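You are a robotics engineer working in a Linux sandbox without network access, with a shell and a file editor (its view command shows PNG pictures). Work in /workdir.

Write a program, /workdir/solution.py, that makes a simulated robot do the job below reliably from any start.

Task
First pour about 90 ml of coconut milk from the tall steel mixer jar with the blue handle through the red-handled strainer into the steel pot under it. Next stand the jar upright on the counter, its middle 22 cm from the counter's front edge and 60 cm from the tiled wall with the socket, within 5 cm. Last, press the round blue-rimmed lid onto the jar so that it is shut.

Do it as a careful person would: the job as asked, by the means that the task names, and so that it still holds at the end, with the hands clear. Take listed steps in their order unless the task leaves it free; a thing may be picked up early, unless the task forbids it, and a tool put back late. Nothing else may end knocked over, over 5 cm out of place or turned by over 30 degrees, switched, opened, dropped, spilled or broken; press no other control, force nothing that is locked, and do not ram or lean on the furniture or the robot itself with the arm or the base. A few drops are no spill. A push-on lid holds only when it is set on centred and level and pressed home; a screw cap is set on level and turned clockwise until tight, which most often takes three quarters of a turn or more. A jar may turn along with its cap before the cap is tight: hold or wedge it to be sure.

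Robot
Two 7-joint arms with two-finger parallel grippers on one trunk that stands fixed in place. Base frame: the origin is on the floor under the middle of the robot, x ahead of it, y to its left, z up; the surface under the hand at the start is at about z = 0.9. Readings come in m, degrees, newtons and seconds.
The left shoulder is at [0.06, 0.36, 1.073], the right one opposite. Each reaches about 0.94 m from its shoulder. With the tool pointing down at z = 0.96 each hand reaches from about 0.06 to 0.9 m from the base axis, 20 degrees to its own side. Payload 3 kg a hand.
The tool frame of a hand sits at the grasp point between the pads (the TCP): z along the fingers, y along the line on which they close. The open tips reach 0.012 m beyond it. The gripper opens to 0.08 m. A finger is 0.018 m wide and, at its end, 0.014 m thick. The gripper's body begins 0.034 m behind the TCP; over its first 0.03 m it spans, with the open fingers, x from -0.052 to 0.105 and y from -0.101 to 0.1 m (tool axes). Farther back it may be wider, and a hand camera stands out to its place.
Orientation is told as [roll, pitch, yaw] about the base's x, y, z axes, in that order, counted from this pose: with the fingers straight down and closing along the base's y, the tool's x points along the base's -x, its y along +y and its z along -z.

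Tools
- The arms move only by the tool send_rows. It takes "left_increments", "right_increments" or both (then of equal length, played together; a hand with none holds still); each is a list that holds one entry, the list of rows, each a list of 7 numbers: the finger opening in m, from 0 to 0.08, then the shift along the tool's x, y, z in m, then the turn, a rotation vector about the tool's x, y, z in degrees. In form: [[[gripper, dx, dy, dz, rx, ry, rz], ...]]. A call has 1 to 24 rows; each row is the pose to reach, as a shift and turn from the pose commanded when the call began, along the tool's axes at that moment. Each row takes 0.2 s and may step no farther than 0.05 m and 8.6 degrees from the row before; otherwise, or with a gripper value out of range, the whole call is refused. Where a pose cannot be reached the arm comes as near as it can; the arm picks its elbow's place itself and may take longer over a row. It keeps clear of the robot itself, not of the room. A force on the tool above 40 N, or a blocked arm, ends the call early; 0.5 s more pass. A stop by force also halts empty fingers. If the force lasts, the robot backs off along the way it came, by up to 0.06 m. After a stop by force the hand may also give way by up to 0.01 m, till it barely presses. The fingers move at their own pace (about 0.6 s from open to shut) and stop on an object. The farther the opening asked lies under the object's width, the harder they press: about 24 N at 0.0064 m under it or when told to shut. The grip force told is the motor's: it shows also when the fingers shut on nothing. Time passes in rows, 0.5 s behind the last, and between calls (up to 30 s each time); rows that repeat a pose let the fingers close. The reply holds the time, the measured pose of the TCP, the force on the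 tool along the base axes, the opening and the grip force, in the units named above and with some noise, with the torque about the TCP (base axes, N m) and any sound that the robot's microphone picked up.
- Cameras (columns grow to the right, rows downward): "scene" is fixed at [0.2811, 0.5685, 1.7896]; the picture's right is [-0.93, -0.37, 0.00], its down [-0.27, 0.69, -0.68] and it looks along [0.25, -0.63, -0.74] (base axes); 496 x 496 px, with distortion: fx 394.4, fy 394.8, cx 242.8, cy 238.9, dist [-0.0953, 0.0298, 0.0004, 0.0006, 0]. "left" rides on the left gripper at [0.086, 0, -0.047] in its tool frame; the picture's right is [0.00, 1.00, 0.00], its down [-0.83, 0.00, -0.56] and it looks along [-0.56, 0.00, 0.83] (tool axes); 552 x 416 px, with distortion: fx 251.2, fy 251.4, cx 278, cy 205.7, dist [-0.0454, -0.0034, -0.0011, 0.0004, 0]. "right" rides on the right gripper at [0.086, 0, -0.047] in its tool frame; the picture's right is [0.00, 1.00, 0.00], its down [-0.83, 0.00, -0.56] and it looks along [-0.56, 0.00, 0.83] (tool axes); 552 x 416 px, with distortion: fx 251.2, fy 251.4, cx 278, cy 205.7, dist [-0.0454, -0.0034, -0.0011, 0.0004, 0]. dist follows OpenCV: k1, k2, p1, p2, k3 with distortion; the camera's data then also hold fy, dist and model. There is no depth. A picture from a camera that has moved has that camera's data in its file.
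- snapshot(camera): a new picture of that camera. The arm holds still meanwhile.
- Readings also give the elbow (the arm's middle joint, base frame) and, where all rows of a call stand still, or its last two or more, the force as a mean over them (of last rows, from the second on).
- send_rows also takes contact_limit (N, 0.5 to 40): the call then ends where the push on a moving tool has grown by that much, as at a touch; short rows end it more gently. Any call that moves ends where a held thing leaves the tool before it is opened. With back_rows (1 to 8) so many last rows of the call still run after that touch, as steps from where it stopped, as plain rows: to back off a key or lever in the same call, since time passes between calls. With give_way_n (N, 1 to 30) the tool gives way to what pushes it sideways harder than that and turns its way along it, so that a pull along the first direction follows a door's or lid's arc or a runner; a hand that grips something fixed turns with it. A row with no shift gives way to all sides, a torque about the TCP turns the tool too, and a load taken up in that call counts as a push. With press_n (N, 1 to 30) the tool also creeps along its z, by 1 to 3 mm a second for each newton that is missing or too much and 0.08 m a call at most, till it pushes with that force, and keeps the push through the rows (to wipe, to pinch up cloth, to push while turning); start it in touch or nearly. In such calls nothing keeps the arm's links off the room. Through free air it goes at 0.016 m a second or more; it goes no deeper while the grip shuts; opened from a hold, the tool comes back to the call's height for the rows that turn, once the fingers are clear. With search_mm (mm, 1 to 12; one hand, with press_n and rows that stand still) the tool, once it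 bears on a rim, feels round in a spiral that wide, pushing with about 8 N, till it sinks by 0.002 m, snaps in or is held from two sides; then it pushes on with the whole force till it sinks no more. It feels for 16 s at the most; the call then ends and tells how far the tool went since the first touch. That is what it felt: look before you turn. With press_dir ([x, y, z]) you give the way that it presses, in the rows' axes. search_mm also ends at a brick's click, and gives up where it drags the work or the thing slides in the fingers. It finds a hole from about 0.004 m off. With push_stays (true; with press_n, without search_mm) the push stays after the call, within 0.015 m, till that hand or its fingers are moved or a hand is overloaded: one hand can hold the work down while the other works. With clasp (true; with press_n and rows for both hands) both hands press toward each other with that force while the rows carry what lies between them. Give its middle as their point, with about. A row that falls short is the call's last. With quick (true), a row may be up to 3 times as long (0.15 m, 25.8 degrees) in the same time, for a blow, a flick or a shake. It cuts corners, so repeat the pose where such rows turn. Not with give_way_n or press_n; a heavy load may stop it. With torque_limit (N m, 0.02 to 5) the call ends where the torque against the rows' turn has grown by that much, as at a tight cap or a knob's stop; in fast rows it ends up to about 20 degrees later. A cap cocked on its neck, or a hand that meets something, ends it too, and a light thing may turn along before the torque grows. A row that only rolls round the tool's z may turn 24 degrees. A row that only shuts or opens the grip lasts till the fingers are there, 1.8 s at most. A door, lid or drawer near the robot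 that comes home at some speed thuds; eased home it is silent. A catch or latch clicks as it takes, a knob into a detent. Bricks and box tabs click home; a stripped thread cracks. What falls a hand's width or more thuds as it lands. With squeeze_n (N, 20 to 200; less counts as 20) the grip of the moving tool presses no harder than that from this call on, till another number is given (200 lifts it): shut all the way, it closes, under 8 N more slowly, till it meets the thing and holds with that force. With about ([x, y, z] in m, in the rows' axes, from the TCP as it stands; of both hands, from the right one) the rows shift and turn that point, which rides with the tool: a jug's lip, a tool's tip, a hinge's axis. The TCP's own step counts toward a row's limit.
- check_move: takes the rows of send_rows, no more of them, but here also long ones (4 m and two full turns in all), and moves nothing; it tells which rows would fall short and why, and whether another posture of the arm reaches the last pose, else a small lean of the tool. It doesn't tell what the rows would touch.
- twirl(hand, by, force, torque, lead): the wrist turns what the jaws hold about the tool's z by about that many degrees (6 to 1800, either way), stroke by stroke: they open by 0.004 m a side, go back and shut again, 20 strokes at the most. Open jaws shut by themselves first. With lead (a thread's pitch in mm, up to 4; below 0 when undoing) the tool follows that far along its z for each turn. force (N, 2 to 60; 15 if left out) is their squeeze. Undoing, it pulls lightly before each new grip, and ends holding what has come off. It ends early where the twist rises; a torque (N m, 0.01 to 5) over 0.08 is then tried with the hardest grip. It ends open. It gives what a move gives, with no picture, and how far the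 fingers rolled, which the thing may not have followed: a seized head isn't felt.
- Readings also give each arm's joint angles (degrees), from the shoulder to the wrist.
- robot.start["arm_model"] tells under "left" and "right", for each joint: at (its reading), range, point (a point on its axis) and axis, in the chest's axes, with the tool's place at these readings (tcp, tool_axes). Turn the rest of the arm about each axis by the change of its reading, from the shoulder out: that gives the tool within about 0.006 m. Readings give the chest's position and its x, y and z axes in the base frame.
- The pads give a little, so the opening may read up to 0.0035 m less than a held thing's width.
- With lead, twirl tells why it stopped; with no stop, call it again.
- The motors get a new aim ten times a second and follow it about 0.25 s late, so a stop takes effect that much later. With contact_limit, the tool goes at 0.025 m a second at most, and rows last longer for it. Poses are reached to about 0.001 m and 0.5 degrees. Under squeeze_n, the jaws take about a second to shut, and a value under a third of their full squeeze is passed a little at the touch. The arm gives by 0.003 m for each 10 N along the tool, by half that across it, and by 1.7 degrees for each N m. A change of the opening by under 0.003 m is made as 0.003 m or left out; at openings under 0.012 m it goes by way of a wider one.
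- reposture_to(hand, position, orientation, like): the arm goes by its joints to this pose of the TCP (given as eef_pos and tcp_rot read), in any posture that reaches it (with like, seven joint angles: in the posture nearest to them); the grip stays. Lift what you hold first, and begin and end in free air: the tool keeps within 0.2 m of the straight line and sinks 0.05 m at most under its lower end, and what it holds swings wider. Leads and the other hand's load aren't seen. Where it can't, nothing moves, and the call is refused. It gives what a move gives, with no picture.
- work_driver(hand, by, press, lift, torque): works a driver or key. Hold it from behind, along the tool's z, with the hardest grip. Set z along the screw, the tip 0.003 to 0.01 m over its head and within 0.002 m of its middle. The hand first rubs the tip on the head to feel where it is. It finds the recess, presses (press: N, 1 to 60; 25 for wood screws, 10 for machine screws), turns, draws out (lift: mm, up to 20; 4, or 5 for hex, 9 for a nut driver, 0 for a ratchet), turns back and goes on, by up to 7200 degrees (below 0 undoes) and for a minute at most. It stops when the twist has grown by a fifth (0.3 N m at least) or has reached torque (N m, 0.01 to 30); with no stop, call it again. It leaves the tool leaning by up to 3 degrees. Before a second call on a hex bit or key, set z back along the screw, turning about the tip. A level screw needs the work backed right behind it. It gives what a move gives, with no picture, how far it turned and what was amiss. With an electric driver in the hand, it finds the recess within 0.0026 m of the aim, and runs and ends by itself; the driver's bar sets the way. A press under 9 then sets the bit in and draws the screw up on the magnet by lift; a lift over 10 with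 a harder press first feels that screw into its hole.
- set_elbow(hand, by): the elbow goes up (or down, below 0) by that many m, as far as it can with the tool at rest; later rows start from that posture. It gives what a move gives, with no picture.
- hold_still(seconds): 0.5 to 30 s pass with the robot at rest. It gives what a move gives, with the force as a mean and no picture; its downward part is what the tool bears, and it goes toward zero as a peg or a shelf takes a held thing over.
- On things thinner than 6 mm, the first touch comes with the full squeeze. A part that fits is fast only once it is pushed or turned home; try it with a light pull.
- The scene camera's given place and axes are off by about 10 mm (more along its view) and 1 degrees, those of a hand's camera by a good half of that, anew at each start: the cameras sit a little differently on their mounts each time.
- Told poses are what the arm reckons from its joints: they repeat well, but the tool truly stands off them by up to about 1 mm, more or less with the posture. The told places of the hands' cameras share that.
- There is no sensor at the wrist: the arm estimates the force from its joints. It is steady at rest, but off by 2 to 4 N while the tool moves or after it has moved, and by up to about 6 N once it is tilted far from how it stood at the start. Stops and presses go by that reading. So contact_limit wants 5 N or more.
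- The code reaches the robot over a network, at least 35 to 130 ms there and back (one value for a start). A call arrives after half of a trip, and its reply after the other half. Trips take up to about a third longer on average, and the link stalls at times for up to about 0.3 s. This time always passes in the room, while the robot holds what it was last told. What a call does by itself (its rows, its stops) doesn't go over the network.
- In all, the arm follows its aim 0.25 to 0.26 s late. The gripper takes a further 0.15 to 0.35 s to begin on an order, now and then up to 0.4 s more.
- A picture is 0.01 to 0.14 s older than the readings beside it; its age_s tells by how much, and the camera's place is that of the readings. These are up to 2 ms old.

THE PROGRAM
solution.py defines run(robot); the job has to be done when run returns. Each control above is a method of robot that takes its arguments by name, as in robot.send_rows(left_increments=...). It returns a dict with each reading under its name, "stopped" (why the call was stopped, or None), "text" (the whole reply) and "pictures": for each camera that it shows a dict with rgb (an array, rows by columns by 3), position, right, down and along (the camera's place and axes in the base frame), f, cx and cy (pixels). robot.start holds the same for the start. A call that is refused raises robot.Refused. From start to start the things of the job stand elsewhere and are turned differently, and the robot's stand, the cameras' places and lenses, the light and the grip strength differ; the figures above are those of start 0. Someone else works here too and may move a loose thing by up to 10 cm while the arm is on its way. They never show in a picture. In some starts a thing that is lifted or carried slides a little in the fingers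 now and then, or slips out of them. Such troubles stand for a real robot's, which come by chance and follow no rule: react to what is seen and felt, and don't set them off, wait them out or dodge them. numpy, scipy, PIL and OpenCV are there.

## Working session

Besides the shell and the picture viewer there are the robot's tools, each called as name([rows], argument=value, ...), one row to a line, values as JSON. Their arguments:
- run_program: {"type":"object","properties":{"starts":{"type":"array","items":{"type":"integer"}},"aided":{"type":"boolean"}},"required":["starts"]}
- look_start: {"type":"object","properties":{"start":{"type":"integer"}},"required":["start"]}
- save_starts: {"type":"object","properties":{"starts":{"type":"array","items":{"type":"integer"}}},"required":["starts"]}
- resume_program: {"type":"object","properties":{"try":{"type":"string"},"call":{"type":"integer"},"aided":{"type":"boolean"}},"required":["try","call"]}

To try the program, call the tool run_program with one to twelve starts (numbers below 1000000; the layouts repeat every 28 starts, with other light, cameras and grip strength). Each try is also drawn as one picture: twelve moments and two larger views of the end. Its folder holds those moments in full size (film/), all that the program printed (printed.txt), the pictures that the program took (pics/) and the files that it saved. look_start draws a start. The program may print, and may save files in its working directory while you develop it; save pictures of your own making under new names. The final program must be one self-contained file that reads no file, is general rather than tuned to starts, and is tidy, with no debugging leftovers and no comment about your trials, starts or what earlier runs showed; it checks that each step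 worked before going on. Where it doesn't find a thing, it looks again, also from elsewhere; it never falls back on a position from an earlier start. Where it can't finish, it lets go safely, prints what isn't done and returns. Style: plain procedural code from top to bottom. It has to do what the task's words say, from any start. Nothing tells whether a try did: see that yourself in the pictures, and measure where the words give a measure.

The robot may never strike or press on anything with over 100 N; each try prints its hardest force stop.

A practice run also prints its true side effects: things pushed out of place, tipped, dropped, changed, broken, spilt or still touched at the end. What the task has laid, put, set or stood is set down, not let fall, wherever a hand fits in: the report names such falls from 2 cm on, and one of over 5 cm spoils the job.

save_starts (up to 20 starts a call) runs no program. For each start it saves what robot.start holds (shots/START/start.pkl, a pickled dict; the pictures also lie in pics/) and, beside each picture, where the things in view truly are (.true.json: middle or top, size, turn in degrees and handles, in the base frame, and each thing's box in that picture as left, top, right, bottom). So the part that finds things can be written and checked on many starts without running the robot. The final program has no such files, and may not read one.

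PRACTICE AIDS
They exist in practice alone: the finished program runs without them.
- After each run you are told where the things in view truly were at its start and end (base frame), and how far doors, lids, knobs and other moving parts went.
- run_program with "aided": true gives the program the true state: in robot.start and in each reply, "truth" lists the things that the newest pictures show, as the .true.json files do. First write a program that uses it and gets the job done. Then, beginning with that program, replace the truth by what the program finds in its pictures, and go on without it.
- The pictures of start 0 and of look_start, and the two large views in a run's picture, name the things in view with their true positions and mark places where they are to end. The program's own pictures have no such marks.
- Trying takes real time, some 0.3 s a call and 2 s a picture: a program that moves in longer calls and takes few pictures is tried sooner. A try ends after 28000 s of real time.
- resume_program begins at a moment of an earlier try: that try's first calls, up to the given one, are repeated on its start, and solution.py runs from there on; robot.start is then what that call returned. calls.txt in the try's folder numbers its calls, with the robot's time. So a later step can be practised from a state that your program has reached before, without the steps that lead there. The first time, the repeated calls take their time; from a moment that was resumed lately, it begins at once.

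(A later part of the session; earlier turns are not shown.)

```bash
cd /workdir; cat dev/job.py
```

```text
def find(robot, spot, name, hint=None):
    """Look for a thing from one lookout after the other, and confirm it with a second look from above it."""
    lookouts = [((0.33, 0.10, 1.42), (0, 15, -5)), ((0.45, 0.20, 1.42), (-15, 0, 0)),
                ((0.35, -0.05, 1.42), (0, 20, 0)), ((0.40, 0.35, 1.42), (0, 20, 0)), ((0.45, 0.05, 1.44), (-90, 20, 0))]
    candidates = [] if hint is None else [hint]
    while candidates or lookouts:
        if not candidates:
            candidates = spot(look(robot, 'left', *lookouts.pop(0)))[:3]
            continue
        guess = candidates.pop(0)
        back = np.clip(gap(guess, LEFT_SHOULDER) - 0.5, 0.03, 0.3)
        yaw = np.clip(bearing_of(guess - LEFT_SHOULDER), -45, 30)
        eye = at_height(guess - back * heading(yaw), 0.45)
        for centre in spot(look(robot, 'left', eye, (yaw, 22 - 80 * back, 0))):
            if gap(centre, guess) < (0.12 if guess is hint else 0.025):
                return centre
    raise Trouble('the %s is nowhere to be seen' % name)


def bearing_of(direction):
    return np.degrees(np.arctan2(direction[1], direction[0]))


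def park_by_wall(robot):
    """Measure the wall with the right camera and leave that arm there, under the wall cupboard."""
    move(robot, 'right', (0.42, tool_pose('right')[0][1], 1.19), (0, 0, 0))
    for y in (-0.27, -0.36, -0.42):
        shot = look(robot, 'right', (0.33, y, 1.24), (0, 12, -22))
        foot, normal, contrast = straight_edge(shot, np.array([0.45, -0.45, COUNTER]), -90, 0.5, 0.15)
        if contrast > 0.45:
            break
    else:
        raise Trouble('the tiled wall is nowhere to be seen')
    shot = look(robot, 'right', (0.30, foot[1] + 0.22, 1.22), (0, 12, -8))
    closer = straight_edge(shot, foot - 0.06 * normal - (0.07, 0, 0), -90, 0.12, 0.1)
    move(robot, 'right', (0.32, foot[1] + 0.2, 1.13), (0, 0, 0))
    return closer[:2] if closer[2] > 0.45 else (foot, normal)


def find_goal(robot, wall):
    """The place on the counter at the asked distances from the front edge and the wall."""
    for y in (0.45, 0.55, 0.3):
        shot = look(robot, 'left', (0.36, y, 1.38), (0, 18, 5))
        edge, normal, contrast = straight_edge(shot, np.array([0.45, y + 0.13, COUNTER]), 180, 0.4, 0.14)
        if contrast > 0.45:
            normals = np.array([normal[:2], wall[1][:2]])
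            return at_height(np.linalg.solve(normals, [normal @ edge - FROM_EDGE, wall[1] @ wall[0] - FROM_WALL]), 0)
    raise Trouble("the counter's front edge is nowhere to be seen")


# ---------------------------------------------------------------- the jar

def inner_radius(height):
    return FLOOR_RADIUS + JAR_TAPER * (height - JAR_FLOOR)


def milk_level(shots, rims):
    """The height of the milk, from how its outline shifts against the rim between the pictures."""
    heights = np.arange(JAR_FLOOR - 0.002, 0.14, 0.001)
    outwards = heading(np.arange(0.0, 360.0, 4.0))
    contrast = 0
    for shot, rim in zip(shots, rims):
        centres = rim + (heights - RIM_HEIGHT)[:, None, None] * UP
        inside, outside = (sample(shot, 'light', centres + (inner_radius(heights)[:, None, None] + by) * outwards)
                           for by in (-0.0012, 0.0012))
        contrast = contrast + np.clip(np.nan_to_num(outside - inside), -0.1, 0.1).mean(1)
    height = heights[contrast.argmax()]
    guess = np.array([height, inner_radius(height), 0.0, 0.0])

    def centre(shot, rim, values):
        return rim + (values[0] - RIM_HEIGHT) * UP + shot['axes'][:, :2] @ values[2:]

    for width in (0.004, 0.0025, 0.002):
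        edges = [edge_rays(shot, 'light', centre(shot, rim, guess), guess[1], width, -1) for shot, rim in zip(shots, rims)]
        guess = robust_fit(lambda values: np.concatenate(
            [ring_misses(shot, rays, centre(shot, rim, values), values[1]) for shot, rim, rays in zip(shots, rims, edges)]),
            guess, 0.0003).x
    state['level fit'] = guess
    return guess[0]


def survey_jar(robot, rim):
    """Look into the jar from four sides. This also shows how the left camera sits on its mount.

    Returns None if the jar isn't there or has been moved meanwhile."""
    shots, edges = [], []
    for yaw, side in ((-150, 1), (-150, -1), (-235, -1), (-235, 1)):
        eye = at_height(rim, 0.335) + 0.055 * side * heading(yaw + 90) - 0.01 * heading(yaw)
        shots.append(look(robot, 'left', eye, (yaw, 24, 0)))
        seen = [centre for centre in ring_candidates(shots[-1], 'light', RIM_HEIGHT, [(RIM_RADIUS + RIM_BEAD, 1)], 0.25)
                if gap(centre, rim) < 0.03]
        _, rays, fitting = fit_ring(shots[-1], 'light', seen[0] if seen else rim, RIM_RADIUS, RIM_BEAD)
        if fitting < 60:
            return None
        edges.append(rays)
    return measure_jar(shots, edges, rim)


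def measure_jar(shots, edges, rim):
    fit = robust_fit(lambda values: np.concatenate(
        [ring_misses(shot, rays, at_height(values, RIM_HEIGHT), RIM_RADIUS, RIM_BEAD, values[2:])
         for shot, rays in zip(shots, edges)] + [0.05 * values[2:5], 0.05 * values[5:]]),
        np.r_[rim[:2], state['mount']['left']], 0.0005)
    if np.median(np.abs(fit.fun)) > 0.0005 or np.abs(fit.x[2:5]).max() > 0.02:
        return None
    rim, state['mount']['left'] = at_height(fit.x, RIM_HEIGHT), fit.x[2:]
    bearing, clearness = handle_bearing(shots, 'blue', at_height(rim, HANDLE_HEIGHT), 0.09, 0.115)
    if clearness < 0.25:
        return None
    level = milk_level(shots, [fit_ring(shot, 'light', rim, RIM_RADIUS, RIM_BEAD)[0] for shot in shots])
    return {'rim': rim, 'bearing': bearing, 'level': level}


def locate_jar(robot, hint=None):
    for _ in range(4):
        hint = find(robot, spot_jar, 'jar', hint)
        jar = survey_jar(robot, hint)
        if jar:
            return jar
    raise Trouble('the jar could not be measured')


def read_stripe(robot, side):
    """The lean of the grey stripe on the held handle, and the place of its upper end, in the tool's y-z plane."""
    shot = snap(robot, 'left')
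    position, attitude = tool_pose('left')
    across, down = np.arange(-0.02, 0.06, 0.00025), np.arange(-0.025, 0.14, 0.0005)
    grid = np.stack(np.meshgrid([HANDLE_HALF_WIDTH], side * across, down, indexing='ij'), -1)[0]
    blue = np.nan_to_num(sample(shot, 'blue', position + grid @ tool_axes(attitude).T))
    stripe = np.minimum(np.roll(blue, 22, 0), np.roll(blue, -22, 0)) - blue
    labels, count = ndimage.label(stripe > 0.2)
    if count == 0:
        return None
    weight = stripe * (labels == np.bincount(labels[labels > 0]).argmax())
    rows = np.flatnonzero(weight.any(0))
    if len(rows) < 100:
        return None
    middle = rows[6:-30]
    line = np.polyfit(down[middle], across @ weight[:, middle] / weight[:, middle].sum(0), 1)
    state['stripe length'] = len(rows) * 0.5
    return np.degrees(np.arctan(line[0])), np.array([np.polyval(line, down[rows[0]]), down[rows[0]]])


def jar_point(hold, radial, height):
    """A point of the held jar in the tool's frame; radial counts towards the handle."""
    cos, sin = np.cos(np.radians(hold['lean'])), np.sin(np.radians(hold['lean']))
    y, z = hold['stripe'] + np.array([[cos, sin], [-sin, cos]]) @ (radial - STRIPE_RADIUS, STRIPE_TOP - height)
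    return np.array([0.0, hold['side'] * y, z])


def check_hold(robot, hold):
    """Bring hold up to date with how the jar sits in the fingers now."""
    seen = read_stripe(robot, hold['side'])
    if seen is None or state['reading']['left_opening'] < 0.045:
        raise Slipped('the jar has left the fingers')
    hold['lean'], hold['stripe'] = seen[0] - hold['upright'], seen[1]


def carry(robot, hold, point, target, bearing, tilt, **options):
    """Bring a point of the held jar to target, the handle's side towards bearing and the jar tilted away from it."""
    attitude = (bearing - 90 * hold['side'], 0, hold['side'] * (tilt - hold['lean']))
    return glide(robot, 'left', target, np.array(attitude), jar_point(hold, *point), **options)


def take_jar(robot, jar):
    """Grip the jar from above, one finger inside the rim and one behind the handle, and lift it."""
    bearing = (jar['bearing'] + 155) % 360 - 155
    side = 1 if bearing < 150 else -1
    bearing -= 360 * (side < 0)
    attitude = np.array([bearing - 90 * side, 0, 0])
    grip = at_height(jar['rim'], GRIP_HEIGHT) + GRIP_RADIUS * heading(bearing)
    position, now = tool_pose('left')
    move(robot, 'left', at_height(position, GRIP_HEIGHT + 0.11), now)
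    move(robot, 'left', grip + 0.1 * UP, attitude)
    rest(robot)
    rim, _, fitting = fit_ring(snap(robot, 'left'), 'light', jar['rim'], RIM_RADIUS, RIM_BEAD)
    print('hover', np.round(1000 * (rim - jar['rim']), 1), fitting)
    if fitting < 45 or gap(rim, jar['rim']) > 0.005:
        return None
    move(robot, 'left', grip + 0.05 * UP, attitude, step=0.02)
    if not glide(robot, 'left', grip, attitude, step=0.01, contact_limit=10):
        rest(robot)
        seen = read_stripe(robot, side)
        lean = side * tool_pose('left')[1][2]
        if seen and 0.052 < set_fingers(robot, SHUT) < 0.063:
            hold = {'side': side, 'bearing': bearing, 'upright': seen[0] + lean}
            move(robot, 'left', grip + 0.03 * UP, attitude, step=0.005)
            check_hold(robot, hold)
            return hold
    set_fingers(robot, OPEN)
    move(robot, 'left', at_height(tool_pose('left')[0], GRIP_HEIGHT + 0.11), attitude, step=0.02)
    return None


def put_jar(robot, hold, place, bearing):
    """Set the jar down upright, let go and lift the hand out of it."""
    check_hold(robot, hold)
    carry(robot, hold, FOOT, at_height(place, 0.02), bearing, 0, step=0.015, turn=4)
    check_hold(robot, hold)
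    carry(robot, hold, FOOT, at_height(place, -0.008), bearing, 0, step=0.003, contact_limit=9)
    set_fingers(robot, OPEN)
    position, attitude = tool_pose('left')
    move(robot, 'left', at_height(position, GRIP_HEIGHT + 0.11), attitude, step=0.02)
```

```bash
cd /workdir; cat dev/job2.py; ls; ls runs
```

```text
# ---------------------------------------------------------------- pouring

def volume_at_level(level):
    low, high = FLOOR_RADIUS, inner_radius(level)
    return 1e6 * np.pi * (level - JAR_FLOOR) * (low * low + low * high + high * high) / 3


def tilt_that_keeps(volume):
    """The tilt at which the milk's surface is level with the lip when that much is left in the jar."""
    tilts = np.arange(86.0, 40.0, -0.1)
    angles = np.radians(tilts)[:, None]
    heights, step = np.linspace(JAR_FLOOR, JAR_HEIGHT, 400, retstep=True)
    radii = inner_radius(heights)
    depths = np.clip(radii - radii[-1] + (JAR_HEIGHT - heights) / np.tan(angles), 0, 2 * radii)
    arcs = np.arccos(1 - depths / radii)
    kept = 1e6 * step * (radii ** 2 * (arcs - np.sin(arcs) * np.cos(arcs))).sum(1)
    return np.interp(volume, kept, tilts)


def jar_tilt(hold):
    return np.degrees(np.arccos(-tool_axes(tool_pose('left')[1] + (0, 0, hold['lean']))[2, 2]))


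def tilt_to(robot, hold, goal):
    """Creep up to that tilt about the lip and stay till the milk has run out, whatever the jar does in the fingers."""
    settled = 0
    for _ in range(30):
        check_hold(robot, hold)
        missing = goal - jar_tilt(hold)
        print('   tilt %.2f lean %.2f' % (jar_tilt(hold), hold['lean']), np.round(1000 * hold['stripe'], 1), state['stripe length']) if 0 else None
        if missing > 0.15:
            by = min(missing * 0.7, 3.0)
            count = int(np.ceil(by / 0.3))
            rows = [[SHUT, 0, 0, 0, -by * (k + 1) / count, 0, 0] for k in range(count)]
            if send(robot, 'left', rows, about=jar_point(hold, *LIP).tolist())['stopped']:
                return
            settled = 0
        elif settled == 3:
            return
        else:
            settled += 1
        rest(robot, 4.0 if settled else 0.5)


def pour(robot, hold, pot, volume, keep):
    """Carry the jar to the pot, pour till keep is left in it, and bring it back out, nearly upright."""
    onset = tilt_that_keeps(volume)
    steep = min(onset - 7, 70)
    sag = JAR_HEIGHT * np.cos(np.radians(steep + 4))

    def stations():
        bearing = bearing_of(pot - LEFT_SHOULDER)
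        return [(at_height(pot - back * heading(bearing), height), bearing, tilt) for back, height, tilt in (
            (0.36, 0.31, 30), (0.2, 0.155 + sag, steep - 2), (0.018, 0.14 + sag, steep), (0.018, 0.11 + sag, onset - 4))]

    problem = carry(robot, hold, LIP, *stations()[0], step=0.025, turn=4)
    rings = [ring for ring in ring_candidates(snap(robot, 'left'), 'light', POT_HEIGHT, [(POT_RADIUS, 1)], 0.35)
             if gap(ring, pot) < 0.13]
    print('pot again', np.round(rings[0] - pot, 3) if rings else None)
    if problem or not rings:
        return
    pot = rings[0]
    passed = []
    for station in stations():
        check_hold(robot, hold)
        passed.append(station)
        problem = carry(robot, hold, LIP, *station, step=0.025, turn=4)
        print(problem, round(hold['lean'], 1), np.round(1000 * hold['stripe'], 1), state['stripe length'], end='; ')
        if problem:
            break
    else:
        tilt_to(robot, hold, tilt_that_keeps(keep))
        print('\nTILT goal %.2f got %.2f lean %.2f' % (tilt_that_keeps(keep), jar_tilt(hold), hold['lean']), np.round(1000 * hold['stripe'], 1), state['stripe length'], state['reading']['left_joint angles'])
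        carry(robot, hold, LIP, *passed.pop(), turn=2)
        rest(robot, 2.0)
    for station in reversed(passed):
        carry(robot, hold, LIP, *station, step=0.025, turn=4)
        check_hold(robot, hold)


def clear_hand(robot):
    """Open the fingers and take the hand straight up, above the jar's height."""
    set_fingers(robot, OPEN)
    position, attitude = tool_pose('left')
    glide(robot, 'left', at_height(position, max(position[2] - COUNTER, 0.33)), attitude, step=0.02)


def stand_at(robot, hold, place):
    carry(robot, hold, FOOT, at_height(place, 0.12), -30, 0, step=0.025, turn=4)
    put_jar(robot, hold, place, -30)


def strain_milk(robot, jar, goal):
    """Pour the asked amount and set the jar down at the goal. The levels before and after tell how much went."""
    full = volume = volume_at_level(jar['level'])
    keep = full - POUR_ML
    for _ in range(6):
        pot = find(robot, spot_pot, 'pot with the strainer')
        place, poured = jar['rim'], False
        try:
            hold = take_jar(robot, jar)
            if hold and hold['side'] < 0:
                carry(robot, hold, FOOT, at_height(place, 0.03), -110, 0, step=0.01, turn=4)
                put_jar(robot, hold, place, -110)
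            elif hold:
                carry(robot, hold, FOOT, at_height(place, 0.12), hold['bearing'], 0, step=0.02)
                poured = True
                pour(robot, hold, pot, volume, keep)
                place = goal
                stand_at(robot, hold, goal)
        except Slipped as trouble:
            print('SLIPPED', trouble)
            clear_hand(robot)
        jar = locate_jar(robot, at_height(place, RIM_HEIGHT))
        volume = volume_at_level(jar['level'])
        print('LEVEL', np.round(1000 * state['level fit'], 2), 'poured %.1f of %.1f' % (full - volume, full))
        if poured and full - volume > POUR_ML - 11:
            return jar
    raise Trouble('only about %.0f ml were poured' % max(full - volume, 0))


def stand_jar(robot, jar, goal):
    for _ in range(4):
        if gap(jar['rim'], goal) < 0.02:
            return jar
        place = jar['rim']
        try:
            hold = take_jar(robot, jar)
            if hold:
                bearing = -30 if hold['side'] > 0 else -110
                carry(robot, hold, FOOT, at_height(place, 0.12), hold['bearing'], 0, step=0.02)
                carry(robot, hold, FOOT, at_height(goal, 0.12), bearing, 0, step=0.025, turn=4)
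                place = goal
                put_jar(robot, hold, goal, bearing)
        except Slipped:
            clear_hand(robot)
        jar = locate_jar(robot, at_height(place, RIM_HEIGHT))
    raise Trouble('the jar does not stand at its place')


# ---------------------------------------------------------------- the lid

def fit_lid(shot, centre):
    """The centre and the lean (a rotation) of the lid's ring, from close by. None if it isn't there."""
    def levelled(values):
        back = Rotation.from_rotvec([*values[3:], 0]).inv().as_matrix()
        return dict(shot, place=back @ (shot['place'] - values[:3]), axes=back @ shot['axes'])

    values = np.r_[centre, 0, 0]
    for width in (0.02, 0.012, 0.006, 0.003):
        rays = edge_rays(levelled(values), 'blue', np.zeros(3), LID_RADIUS, width)
        if len(rays) < 30:
            return None
        fit = robust_fit(lambda guess: ring_misses(levelled(guess), rays, np.zeros(3), LID_RADIUS), values, width / 8)
        values = fit.x
    if np.sum(np.abs(fit.fun) < 0.001) < 60:
        return None
    return values[:3], Rotation.from_rotvec([*values[3:], 0])


def take_lid(robot, lid, attitude):
    """Grip the lid by its knob and lift it. Tells where it lay, or None if it wasn't got."""
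    for height in (0.2, 0.085):
        move(robot, 'left', at_height(lid, height), attitude, step=0.03)
        rest(robot)
        seen = fit_lid(snap(robot, 'left'), at_height(lid, LID_RING_HEIGHT))
        print('lid', seen and (np.round(seen[0], 4), np.round(seen[1].as_rotvec(degrees=True), 1)))
        if seen is None:
            return None
        lid = seen[0]
    if glide(robot, 'left', at_height(lid, KNOB_HEIGHT), attitude, step=0.005, contact_limit=8):
        return None
    if not 0.028 < set_fingers(robot, SHUT) < 0.04:
        return None
    glide(robot, 'left', at_height(lid, KNOB_HEIGHT + 0.03), attitude, step=0.006)
    return lid


def bring_lid(robot, place, base, **options):
    """See how the lid sits in the fingers and bring it level to place, its underside at that height."""
    rest(robot)
    position, attitude = tool_pose('left')
    axes = tool_axes(attitude)
    seen = fit_lid(snap(robot, 'left'), position + axes @ (0, 0, KNOB_HEIGHT - LID_RING_HEIGHT))
    if seen is None or state['reading']['left_opening'] < 0.015:
        raise Slipped('the lid has left the fingers')
    print('held', np.round(1000 * axes.T @ (seen[0] - position), 1), np.round(seen[1].as_rotvec(degrees=True), 1))
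    level = (seen[1].inv() * Rotation.from_euler('ZYX', attitude, degrees=True)).as_euler('ZYX', degrees=True)
    return glide(robot, 'left', at_height(place, base + LID_RING_HEIGHT), level, axes.T @ (seen[0] - position), **options)


def press_home(robot):
    """Push straight down, harder and harder, till the lid is heard to snap."""
    down = (tool_axes(tool_pose('left')[1]).T @ -UP).tolist()
    for force in (12, 22, 30):
        reply = send(robot, 'left', [[SHUT, 0, 0, 0, 0, 0, 0]] * 10, press_n=force, press_dir=down)
        print('press', force, reply['left_eef_pos'], reply.get('heard'), reply['stopped'])
        if 'snap' in str(reply.get('heard')):
            return True
    return False


def shut_jar(robot, jar, goal):
    lid = None
    for _ in range(5):
        lid = find(robot, spot_lid, 'lid', lid)
        attitude = np.array([-45.0, 0, 0])
        lay = take_lid(robot, lid, attitude)
        if lay is None:
            clear_hand(robot)
            continue
        lid = lay
        try:
            bring_lid(robot, lid, LID_SEAT + 0.06, step=0.03)
            bring_lid(robot, jar['rim'], LID_SEAT + 0.05, step=0.03)
            bring_lid(robot, jar['rim'], LID_SEAT + 0.018, step=0.01)
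            heard = 'snap' in str(bring_lid(robot, jar['rim'], LID_SEAT - 0.003, step=0.002, contact_limit=6) and state['reading'].get('heard'))
            print('touch', state['reading']['left_eef_pos'])
            if heard or press_home(robot):
                clear_hand(robot)
                return
            bring_lid(robot, jar['rim'], LID_SEAT + 0.05, step=0.01)
            bring_lid(robot, lid, LID_SEAT + 0.05, step=0.03)
            bring_lid(robot, lid, 0.02, step=0.03)
            bring_lid(robot, lid, -0.005, step=0.003, contact_limit=6)
        except Slipped as trouble:
            print('SLIPPED', trouble)
        clear_hand(robot)
        jar = stand_jar(robot, locate_jar(robot, jar['rim']), goal)
    raise Trouble('the lid would not snap on')


def run(robot):
    state.update(reading=robot.start, opening={'left': OPEN, 'right': OPEN}, mount={'left': np.zeros(6), 'right': np.zeros(6)})
    wall = park_by_wall(robot)
    jar = locate_jar(robot)
    print('LEVEL', np.round(1000 * state['level fit'], 2))
    goal = find_goal(robot, wall) - 0.01 * heading(-30.0)
    jar = strain_milk(robot, jar, goal)
    jar = stand_jar(robot, jar, goal)
    shut_jar(robot, jar, goal)
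dev
pics
runs
shots
solution.py
start0
003_start0
004_start0
005_start0
006_start0
007_start0
008_start0
009_start0
010_start1
010_start19
010_start20
010_start3
010_start6
010_start8
011_start6
012_start12
012_start14
012_start19
012_start21
012_start3
012_start6
013_start6
014_start6
015_start6
016_start3
017_start14
018_start19
018_start3
```

```bash
cd /workdir; ls runs/018_start3 runs/018_start3/pics | head -150 | tr '\n' ' '; echo; cat runs/018_start3/printed.txt; cat dev/data.py dev/surv.py dev/sheet.py
```

```text
runs/018_start3: calls.txt film film.png pics printed.txt solution.py  runs/018_start3/pics: 000_left.json 000_left.png 000_right.json 000_right.png 000_scene.json 000_scene.png 004_right.json 004_right.png 008_right.json 008_right.png 013_left.json 013_left.png 016_left.json 016_left.png 020_left.json 020_left.png 023_left.json 023_left.png 027_left.json 027_left.png 030_left.json 030_left.png 036_left.json 036_left.png 039_left.json 039_left.png 043_left.json 043_left.png 046_left.json 046_left.png 051_left.json 051_left.png 056_left.json 056_left.png 060_left.json 060_left.png 064_left.json 064_left.png 067_left.json 067_left.png 074_left.json 074_left.png 078_left.json 078_left.png 081_left.json 081_left.png 085_left.json 085_left.png 088_left.json 088_left.png 094_left.json 094_left.png 097_left.json 097_left.png 101_left.json 101_left.png 107_left.json 107_left.png 111_left.json 111_left.png 115_left.json 115_left.png 120_left.json 120_left.png 121_left.json 121_left.png 123_left.json 123_left.png 125_left.json 125_left.png 127_left.json 127_left.png 130_left.json 130_left.png 133_left.json 133_left.png 137_left.json 137_left.png 140_left.json 140_left.png 143_left.json 143_left.png 147_left.json 147_left.png 149_left.json 149_left.png 152_left.json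 152_left.png 154_left.json 154_left.png 159_left.json 159_left.png 161_left.json 161_left.png 163_left.json 163_left.png 166_left.json 166_left.png 168_left.json 168_left.png 175_left.json 175_left.png 178_left.json 178_left.png 181_left.json 181_left.png 185_left.json 185_left.png 188_left.json 188_left.png 193_left.json 193_left.png 196_left.json 196_left.png 200_left.json 200_left.png 205_left.json 205_left.png 208_left.json 208_left.png 212_left.json 212_left.png 213_left.json 213_left.png 215_left.json 215_left.png 217_left.json 217_left.png 219_left.json 219_left.png 221_left.json 221_left.png 224_left.json 224_left.png 228_left.json 228_left.png 231_left.json 231_left.png 234_left.json 234_left.png 236_left.json 
LEVEL [60.36 58.75 -0.44 -0.29]
hover [-0.1 -0.1 -0.3] 95
LEVEL [ 6.038e+01  5.876e+01 -3.900e-01  4.000e-02] poured -0.2 of 169.1
hover [ 0.3  0.7 -0.5] 99
pot again [0.    0.002 0.   ]
None 0.5 [18. -2.] 100.0; None 0.5 [17.6 -1.5] 100.0; None 0.8 [18.  -3.5] 99.0; None 0.5 [17.6 -2.5] 99.5; 
TILT goal 79.15 got 79.16 lean 0.06 [17.4 -0.5] 99.5 [-135.5, -49.8, 134.4, 60.2, 103.7, 8.5, -161.4]
LEVEL [53.59 58.23 -0.16 -0.25] poured 73.2 of 169.1
hover [-1.9 -0.2 -3.4] 85
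pot again [0. 0. 0.]
None 4.2 [17.   4.5] 101.5; None 4.2 [16.7  3.5] 101.0; None 3.8 [16.6  3. ] 100.5; None 3.8 [17.2  3.5] 102.0; 
TILT goal 79.15 got 79.26 lean 3.76 [16.7  3. ] 100.5 [-134.1, -47.6, 134.7, 64.6, 94.5, 9.1, -153.9]
LEVEL [53.6  58.24 -0.35 -0.37] poured 73.0 of 169.1
hover [-1.6 -0.2 -3.3] 77
pot again [0.002 0.002 0.   ]
None 2.9 [18.1 -0.5] 100.5; None 3.0 [17.1 -1. ] 101.5; None 2.9 [17. -2.] 99.0; None 2.9 [16.6 -1. ] 101.5; 
TILT goal 79.15 got 79.23 lean 2.93 [17.3 -2. ] 100.5 [-134.4, -49.0, 133.9, 63.0, 96.2, 9.0, -154.6]
LEVEL [52.95 58.25 -0.38 -0.46] poured 80.0 of 169.1
lid (array([0.408 , 0.2022, 0.9165]), array([-0.9,  0.2,  0. ]))
lid (array([0.4086, 0.2014, 0.9129]), array([-0.5, -0.2,  0. ]))
held [-0.8  0.1 29.3] [-0.1 -0.7  0. ]
SLIPPED the lid has left the fingers
lid (array([0.408 , 0.2023, 0.9162]), array([-1. ,  0.1,  0. ]))
lid (array([0.4086, 0.2014, 0.9126]), array([-0.4, -0.2,  0. ]))
held [-1.2 -0.3 28.9] [-0.9 -0.1  0. ]
held [-0.9 -1.1 29.8] [-0.3 -0.2  0. ]
held [-1.1 -0.3 29.5] [0.3 0.9 0. ]
held [-0.7  0.1 29.8] [-0.2 -0.1  0. ]
touch [0.4685, -0.0789, 1.1493]
press 12 [0.4685, -0.0788, 1.149] None None
press 22 [0.4682, -0.0786, 1.1481] snap None
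import pickle, numpy as np, core, json, glob
from PIL import Image
core.state.update(mount={'left': np.zeros(6), 'right': np.zeros(6), 'scene': np.zeros(6)})
def log(run):
    out={}; tr={}
    for t,r in pickle.load(open(f'/workdir/runs/{run}/log.pkl','rb')):
        c,p=list(r['pictures'].items())[0]
        s=core.make_shot(c,p,c!='scene'); s['truth']={x['name']:x for x in r.get('truth',[])}; s['r']=r
        for k,v in s['truth'].items(): tr.setdefault(k,v)
        while t in out: t+="'"
        out[t]=s
    return out,tr
def shot(path,open_=True):
    d=json.load(open(path.replace('.png','.json'))); d['rgb']=np.array(Image.open(path).convert('RGB'))
    return core.make_shot(path.split('_')[-1][:-4],d,open_)
def axis(t):
    d=core.heading(np.array(t['yaw'])); return (np.array(t['centre'])-0.025*d)[:2]
from core import *; from data import *; from plot import *
import core, glob
exec(open('job.py').read())
CAM_R = np.array([[0, 1, 0], [-0.8256, 0, -0.5642], [-0.5642, 0, 0.8256]]).T
def surveys(run):
    """groups of four survey pictures of a run"""
    g=[]; 
    for f in sorted(glob.glob(f'/workdir/runs/{run}/pics/*_left.json')):
        d=json.load(open(f))
        if abs(d['position'][2]-1.235)<0.004 and d['along'][2]<-0.975: g.append(f.replace('.json','.png'))
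    return [g[i:i+4] for i in range(0,len(g)-3,4)]
def analyse(files):
    shots=[shot(f) for f in files]
    rim=at_height(np.mean([s['place'] for s in shots],0),RIM_HEIGHT); edges=[]
    for s in shots:
        seen=[c for c in ring_candidates(s,'light',RIM_HEIGHT,[(RIM_RADIUS+RIM_BEAD,1)],0.25) if gap(c,rim)<0.04]
        edges.append(fit_ring(s,'light',seen[0] if seen else rim,RIM_RADIUS,RIM_BEAD)[1])
    return shots,measure_jar(shots,edges,rim)
def disc(s,rim,h,res=0.0004,half=0.075):
    c=fit_ring(s,'light',rim,RIM_RADIUS,RIM_BEAD)[0]+(h-RIM_HEIGHT)*UP
    g=np.arange(-half,half,res); P=c+np.stack(np.meshgrid(g,g,[0],indexing='ij'),-1)[:,:,0]
    o=np.exp(sample(s,'light',P)); o=np.nan_to_num((o-np.nanmin(o))/(np.nanmax(o)-np.nanmin(o)))*255
    return np.dstack([o]*3).astype(np.uint8)
if __name__=='__main__':
    import sys
    rows=[]
    for files in surveys(sys.argv[1]):
        shots,jar=analyse(files); print(np.round(1000*state['level fit'],2))
        rows.append(np.hstack([disc(s,jar['rim'],jar['level']) for s in shots]))
    out(rows)
import sys,glob
from PIL import Image, ImageDraw
# sheet.py out cols scale files...
out=sys.argv[1]; cols=int(sys.argv[2]); sc=float(sys.argv[3]); fs=sys.argv[4:]
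ims=[Image.open(f).convert('RGB') for f in fs]
w=int(max(i.width for i in ims)*sc); h=int(max(i.height for i in ims)*sc)
W=Image.new('RGB',(w*cols,h*((len(ims)+cols-1)//cols)))
d=ImageDraw.Draw(W)
for k,(i,f) in enumerate(zip(ims,fs)):
    W.paste(i.resize((int(i.width*sc),int(i.height*sc)),Image.BICUBIC),(w*(k%cols),h*(k//cols)))
    d.text((w*(k%cols)+3,h*(k//cols)+3),'/'.join(f.split('/')[-3:]).replace('pics/',''),fill=(255,255,0))
W.save(out)
```

```bash
cd /workdir; ls runs/018_start3/pics/*_left.png | tail -14 | tr '\n' ' '; tail -50 runs/018_start3/calls.txt | cut -c1-110; python3 dev/sheet.py dev/z0.png 4 0.6 $(ls runs/018_start3/pics/*_left.png | tail -16)
```

```text
runs/018_start3/pics/372_left.png runs/018_start3/pics/375_left.png runs/018_start3/pics/381_left.png runs/018_start3/pics/384_left.png runs/018_start3/pics/387_left.png runs/018_start3/pics/390_left.png runs/018_start3/pics/393_left.png runs/018_start3/pics/398_left.png runs/018_start3/pics/401_left.png runs/018_start3/pics/404_left.png runs/018_start3/pics/409_left.png runs/018_start3/pics/412_left.png runs/018_start3/pics/415_left.png runs/018_start3/pics/419_left.png 330 487.8 s snapshot
331 489.0 s send_rows
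332 490.1 s hold_still
333 490.2 s snapshot
334 492.6 s send_rows
335 494.8 s send_rows
336 497.2 s send_rows
337 498.2 s hold_still
338 498.4 s snapshot
339 502.4 s send_rows
340 503.5 s hold_still
341 503.6 s snapshot
342 505.1 s send_rows
343 506.2 s hold_still
344 506.3 s snapshot
345 509.7 s send_rows
346 510.9 s hold_still
347 511.0 s snapshot
348 512.4 s send_rows
349 513.5 s hold_still
350 513.6 s snapshot
351 517.7 s send_rows
352 521.4 s send_rows
353 522.5 s hold_still
354 522.6 s snapshot
355 524.7 s send_rows
356 525.8 s hold_still
357 525.9 s snapshot
358 527.3 s send_rows
359 528.4 s hold_still
360 528.5 s snapshot
361 530.9 s send_rows
362 533.3 s send_rows
363 535.1 s send_rows
364 536.2 s hold_still
365 536.5 s snapshot
366 538.8 s send_rows
367 539.9 s hold_still
368 540.0 s snapshot
369 542.6 s send_rows
370 543.7 s hold_still
371 543.9 s snapshot
372 545.3 s send_rows
373 546.4 s hold_still
374 546.5 s snapshot
375 549.6 s send_rows
376 552.2 s send_rows
377 554.8 s send_rows
378 557.8 s send_rows
379 559.4 s send_rows
```

View /workdir/dev/z0.png

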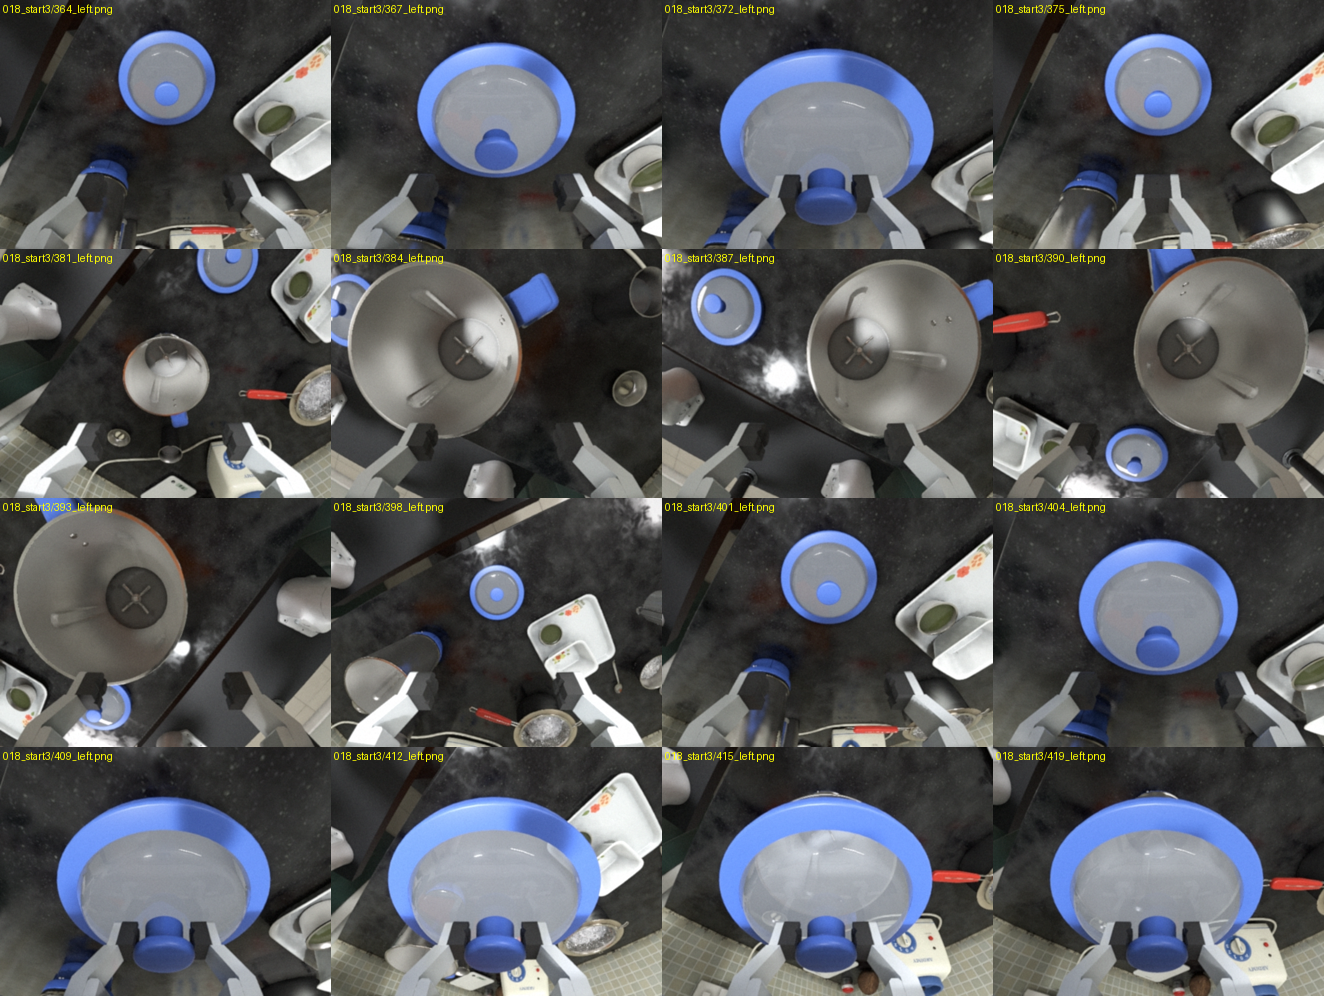

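```bash
cd /workdir/dev; python3 surv.py 018_start3; cat plot.py
```

```text
[60.36 58.75 -0.44 -0.29]
[ 6.038e+01  5.876e+01 -3.900e-01  4.000e-02]
[53.59 58.23 -0.16 -0.25]
[53.6  58.24 -0.35 -0.37]
[52.95 58.25 -0.38 -0.46]
[53.18 58.2  -0.45 -0.43]
import numpy as np, cv2
COL=[(200,0,0),(0,130,0),(0,0,220),(200,120,0),(150,0,150),(0,150,150),(0,0,0),(120,120,120)]
def panel(series,xr=None,yr=None,w=1500,h=260,title='',line=False):
    im=np.full((h,w,3),255,np.uint8)
    series=[(np.arange(len(s)),s) if not isinstance(s,tuple) else s for s in series]
    xr=xr or (min(np.min(s[0]) for s in series),max(np.max(s[0]) for s in series))
    yr=yr or (min(np.nanmin(s[1]) for s in series),max(np.nanmax(s[1]) for s in series))
    X=lambda x:(45+(np.asarray(x)-xr[0])/(xr[1]-xr[0])*(w-55)).astype(int); Y=lambda y:(h-18-(np.nan_to_num(np.asarray(y))-yr[0])/(yr[1]-yr[0])*(h-28)).clip(-5,h+5).astype(int)
    for v in np.linspace(*yr,7): cv2.line(im,(45,int(Y(v))),(w,int(Y(v))),(220,220,220)); cv2.putText(im,'%.3g'%v,(0,int(Y(v))+4),0,0.38,(0,0,0))
    for v in np.linspace(*xr,11): cv2.line(im,(int(X(v)),0),(int(X(v)),h-18),(220,220,220)); cv2.putText(im,'%.4g'%v,(int(X(v))-14,h-4),0,0.38,(0,0,0))
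    for k,(x,y) in enumerate(series):
        P=np.c_[X(x),Y(y)]
        if line: cv2.polylines(im,[P.astype(np.int32)],False,COL[k%8],1,cv2.LINE_AA)
        for p in P: cv2.circle(im,tuple(map(int,p)),1 if len(P)>60 else 2,COL[k%8],-1)
    cv2.putText(im,title,(60,14),0,0.5,(0,0,0))
    return im
def out(ims,name='z0.png',cols=1):
    from PIL import Image
    Image.fromarray(np.vstack([np.hstack(ims[i:i+cols]) for i in range(0,len(ims),cols)])).save('/workdir/dev/'+name)
```

View /workdir/dev/z0.png

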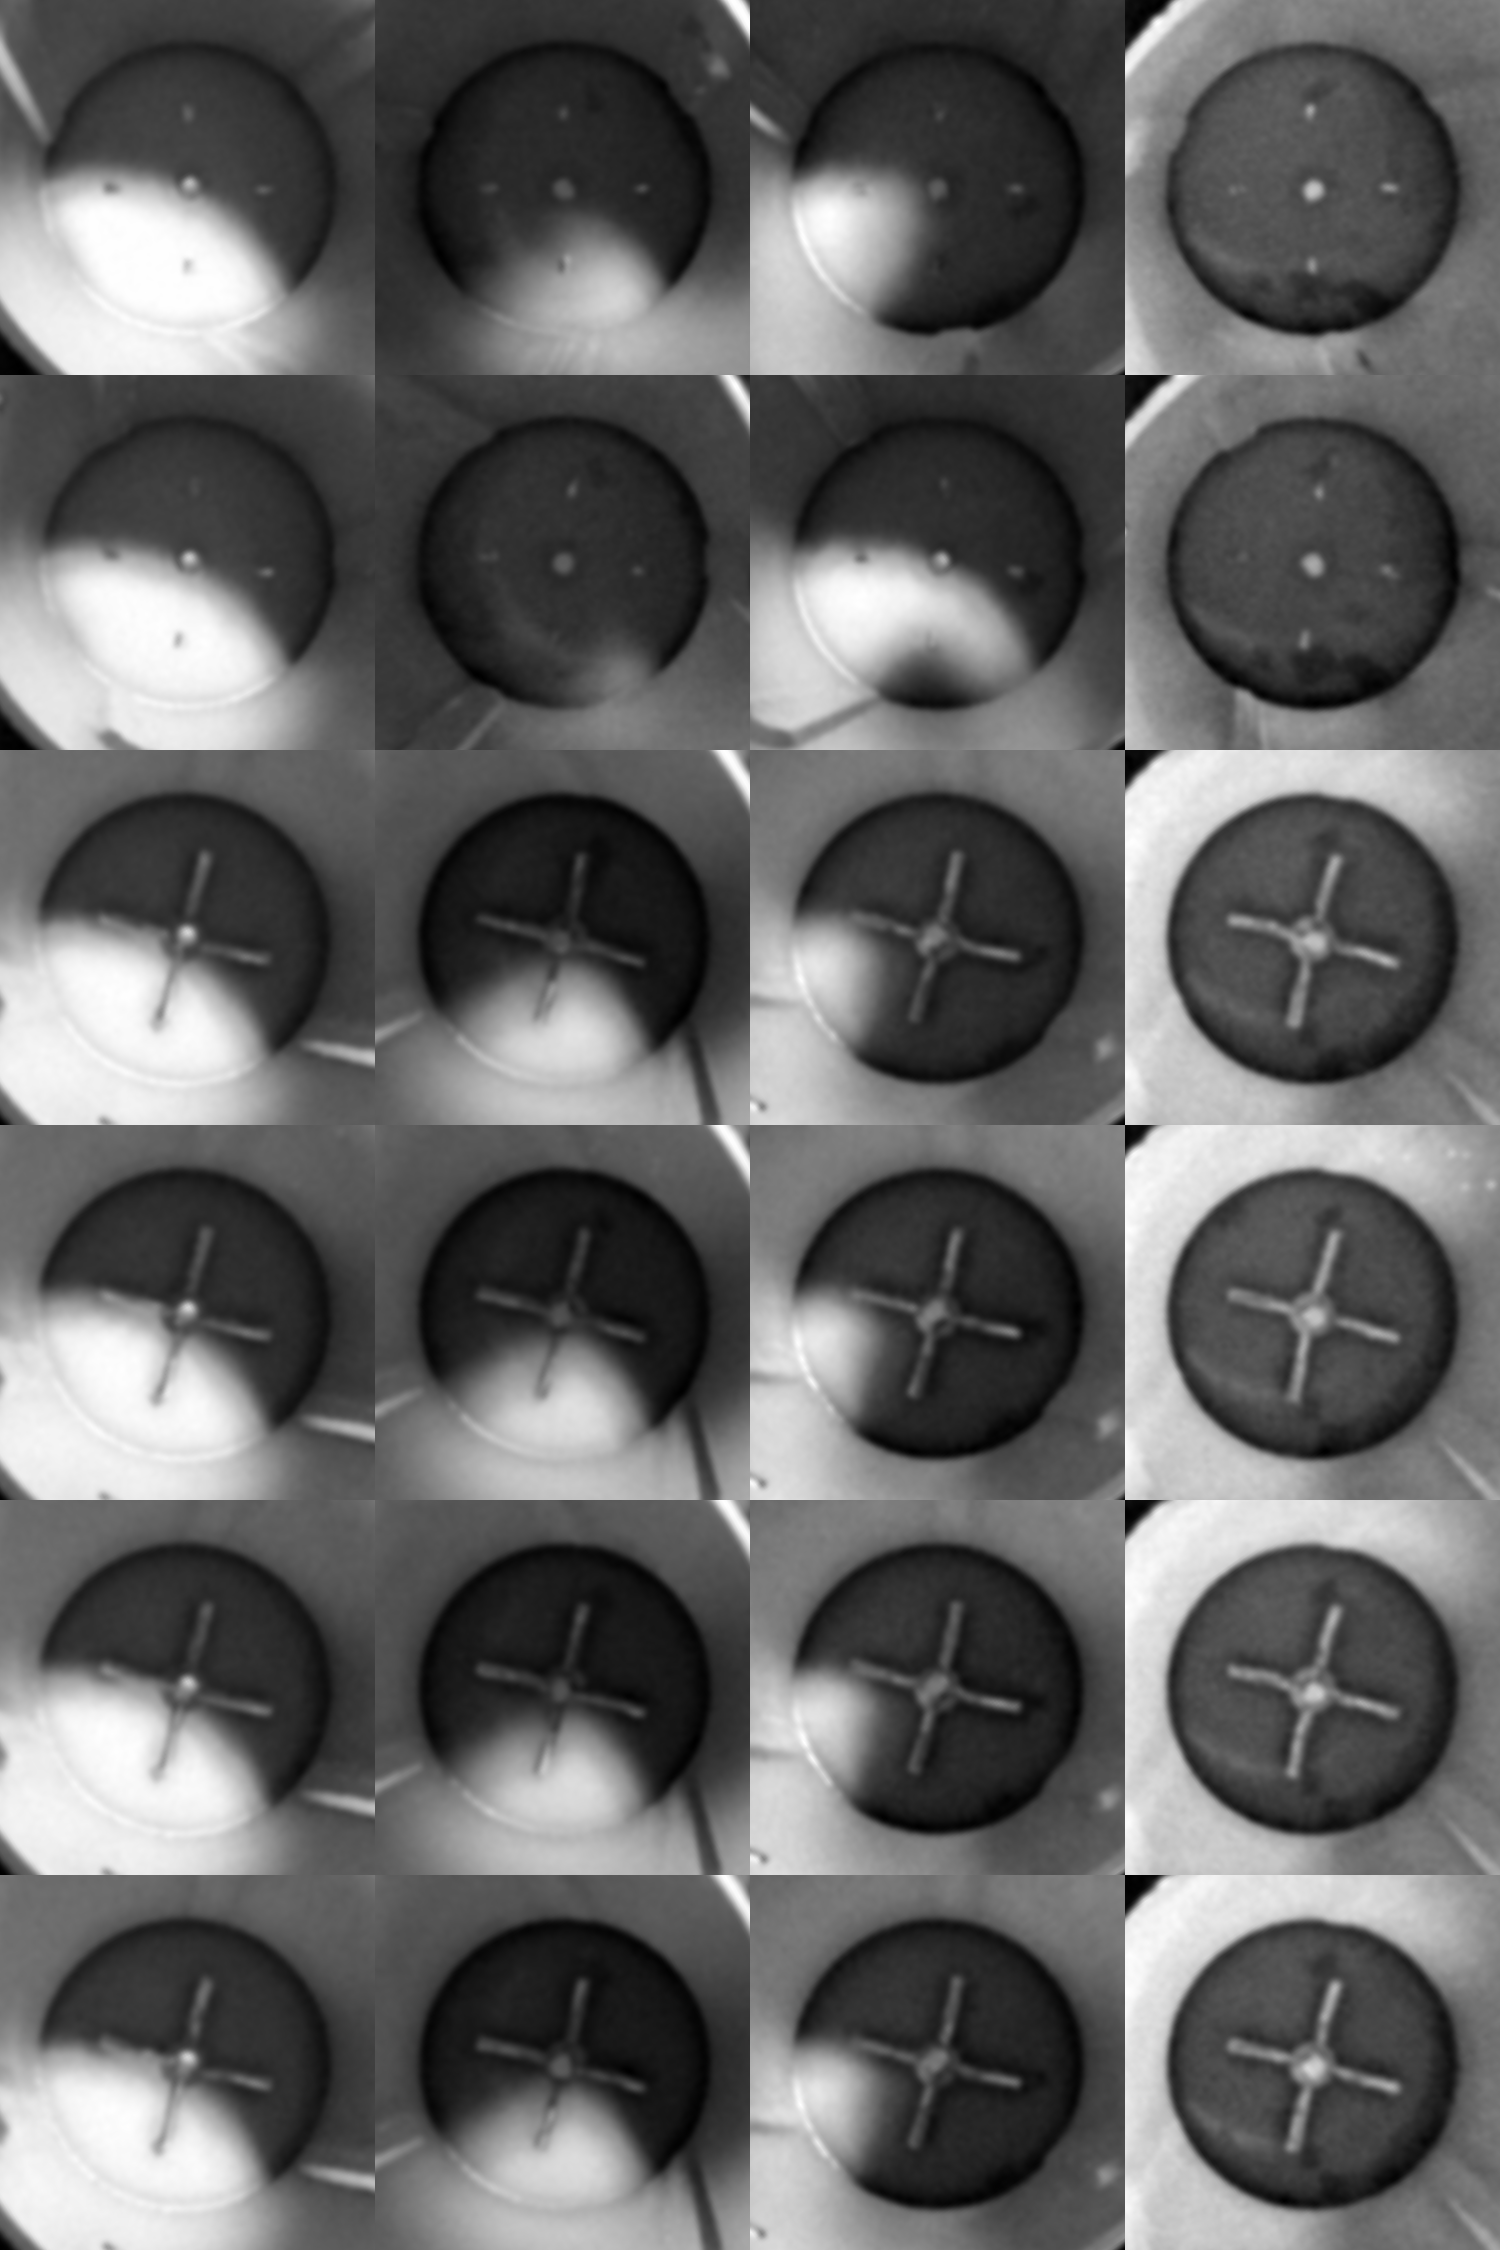

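```bash
cd /workdir/dev; python3 surv.py 017_start14; cat ../runs/017_start14/printed.txt | head -40; cp z0.png z1.png; python3 surv.py 016_start3;  cat ../runs/016_start3/printed.txt | head -60
```

```text
[58.17 58.78 -0.14 -0.29]
[ 5.785e+01  5.887e+01 -1.500e-01 -4.000e-02]
[ 4.739e+01  5.780e+01 -2.600e-01  2.000e-02]
[53.26 58.16 -0.19 -0.45]
jar [ 0.3842 -0.0034] 287.7 level [58.17 58.78 -0.14 -0.29] mount [ 3.2 -3.9 -1.4 -6.5 -2.8 -1.8]
goal [ 0.4120296 -0.106      0.9      ] pot [0.812 0.162 1.   ] goal error [-0.017 -0.007]
hover [-2.1  0.5 -3.3] 84
stripe (np.float64(0.018233238527595952), array([ 0.01567292, -0.0035    ])) 0.0 99.5
WEIGH [0.26 0.34 6.14] -8.03 -1.89
jar [ 0.3861 -0.0068] 287.8 level [ 5.785e+01  5.887e+01 -1.500e-01 -4.000e-02] mount [ 3.  -4.6 -1.2 -9.9 -1.8 -1.3]
hover [-1.8  0.4 -3.4] 86
stripe (np.float64(-0.08033987270398707), array([ 0.01494949, -0.003     ])) 0.0 99.0
None None 4.36 [17.3 -1. ] 100.0; None 4.42 [17.7 -1.5] 101.5; None 4.07 [16.7 -1.5] 100.5; None 4.11 [17.3 -1.5] 101.0; [16.0, 31.6, -0.8, 83.6, 5.2, -3.0, -94.6]
  tilt 73.95 lean 4.25 [-1, -3, -4, -1, -1, 2, -1]
  tilt 76.12 lean 4.22 [-12, -14, -13, -12, -10, -8, -13]
  tilt 78.23 lean 4.13 [4, 7, 11, 11, 14, 15, 15]
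  tilt 79.80 lean 4.20 [-16, -11, -10, -7, -5, -7, -5]
  tilt 82.03 lean 4.13 [23, 25, 32, 33, 33, 36, 37]
None
WEIGH [ 0.57 -0.52  6.66] -7.19 -0.54
jar [ 0.417  -0.1068] 329.5 level [ 4.739e+01  5.780e+01 -2.600e-01  2.000e-02] mount [ 3.  -4.5 -1.2 -9.3 -1.7 -2.3]
hover [-0.7  0.2  1.2] 82
stripe (np.float64(0.1882058720046063), array([ 0.01493437, -0.002     ])) 0.0 101.5
None None 3.36 [17.8  2. ] 101.0; None 0.93 [17.2  4.5] 99.5; None 1.1 [17.8  4.5] 101.0; None 1.06 [17.5  4.5] 100.0; [19.2, 31.7, -0.6, 83.6, 31.2, -7.1, -119.5]
  tilt 76.00 lean 1.20 [-8, -6, -1, -2, -3, -4, -6]
  tilt 79.12 lean 1.22 [2, 1, 1, 4, 6, 5, 6]
  tilt 81.65 lean 1.15 [2, 3, 5, 3, 1, 0, 3]
  tilt 84.30 lean 1.20 [5, 10, 13, 18, 19, 20, 21]
  tilt 85.76 lean 1.16 [4, 6, 2, 1, 4, 6, 7]
  tilt 87.78 lean 1.08 [1, -1, -2, -2, -1, -1, -3]
  tilt 87.79 lean 1.09 [-1, -2, -3, -2, 0, -1, 3]
None
WEIGH [ 0.87  1.38 -5.35] 3.13 -2.2
jar [ 0.4203 -0.1096] 329.7 level [53.26 58.16 -0.19 -0.45] mount [ 3.  -4.2 -1.1 -8.2 -1.4 -3.1]Traceback (most recent call last):
  File "/workdir/dev/surv.py", line 30, in <module>
    out(rows)
    ~~~^^^^^^
  File "/workdir/dev/plot.py", line 19, in out
    Image.fromarray(np.vstack([np.hstack(ims[i:i+cols]) for i in range(0,len(ims),cols)])).save('/workdir/dev/'+name)
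                    ~~~~~~~~~^^^^^^^^^^^^^^^^^^^^^^^^^^^^^^^^^^^^^^^^^^^^^^^^^^^^^^^^^^^^
    return _nx.concatenate(arrs, 0, dtype=dtype, casting=casting)
           ~~~~~~~~~~~~~~~^^^^^^^^^^^^^^^^^^^^^^^^^^^^^^^^^^^^^^^
ValueError: need at least one array to concatenate
cat: ../runs/016_start3/printed.txt: No such file or directory
```

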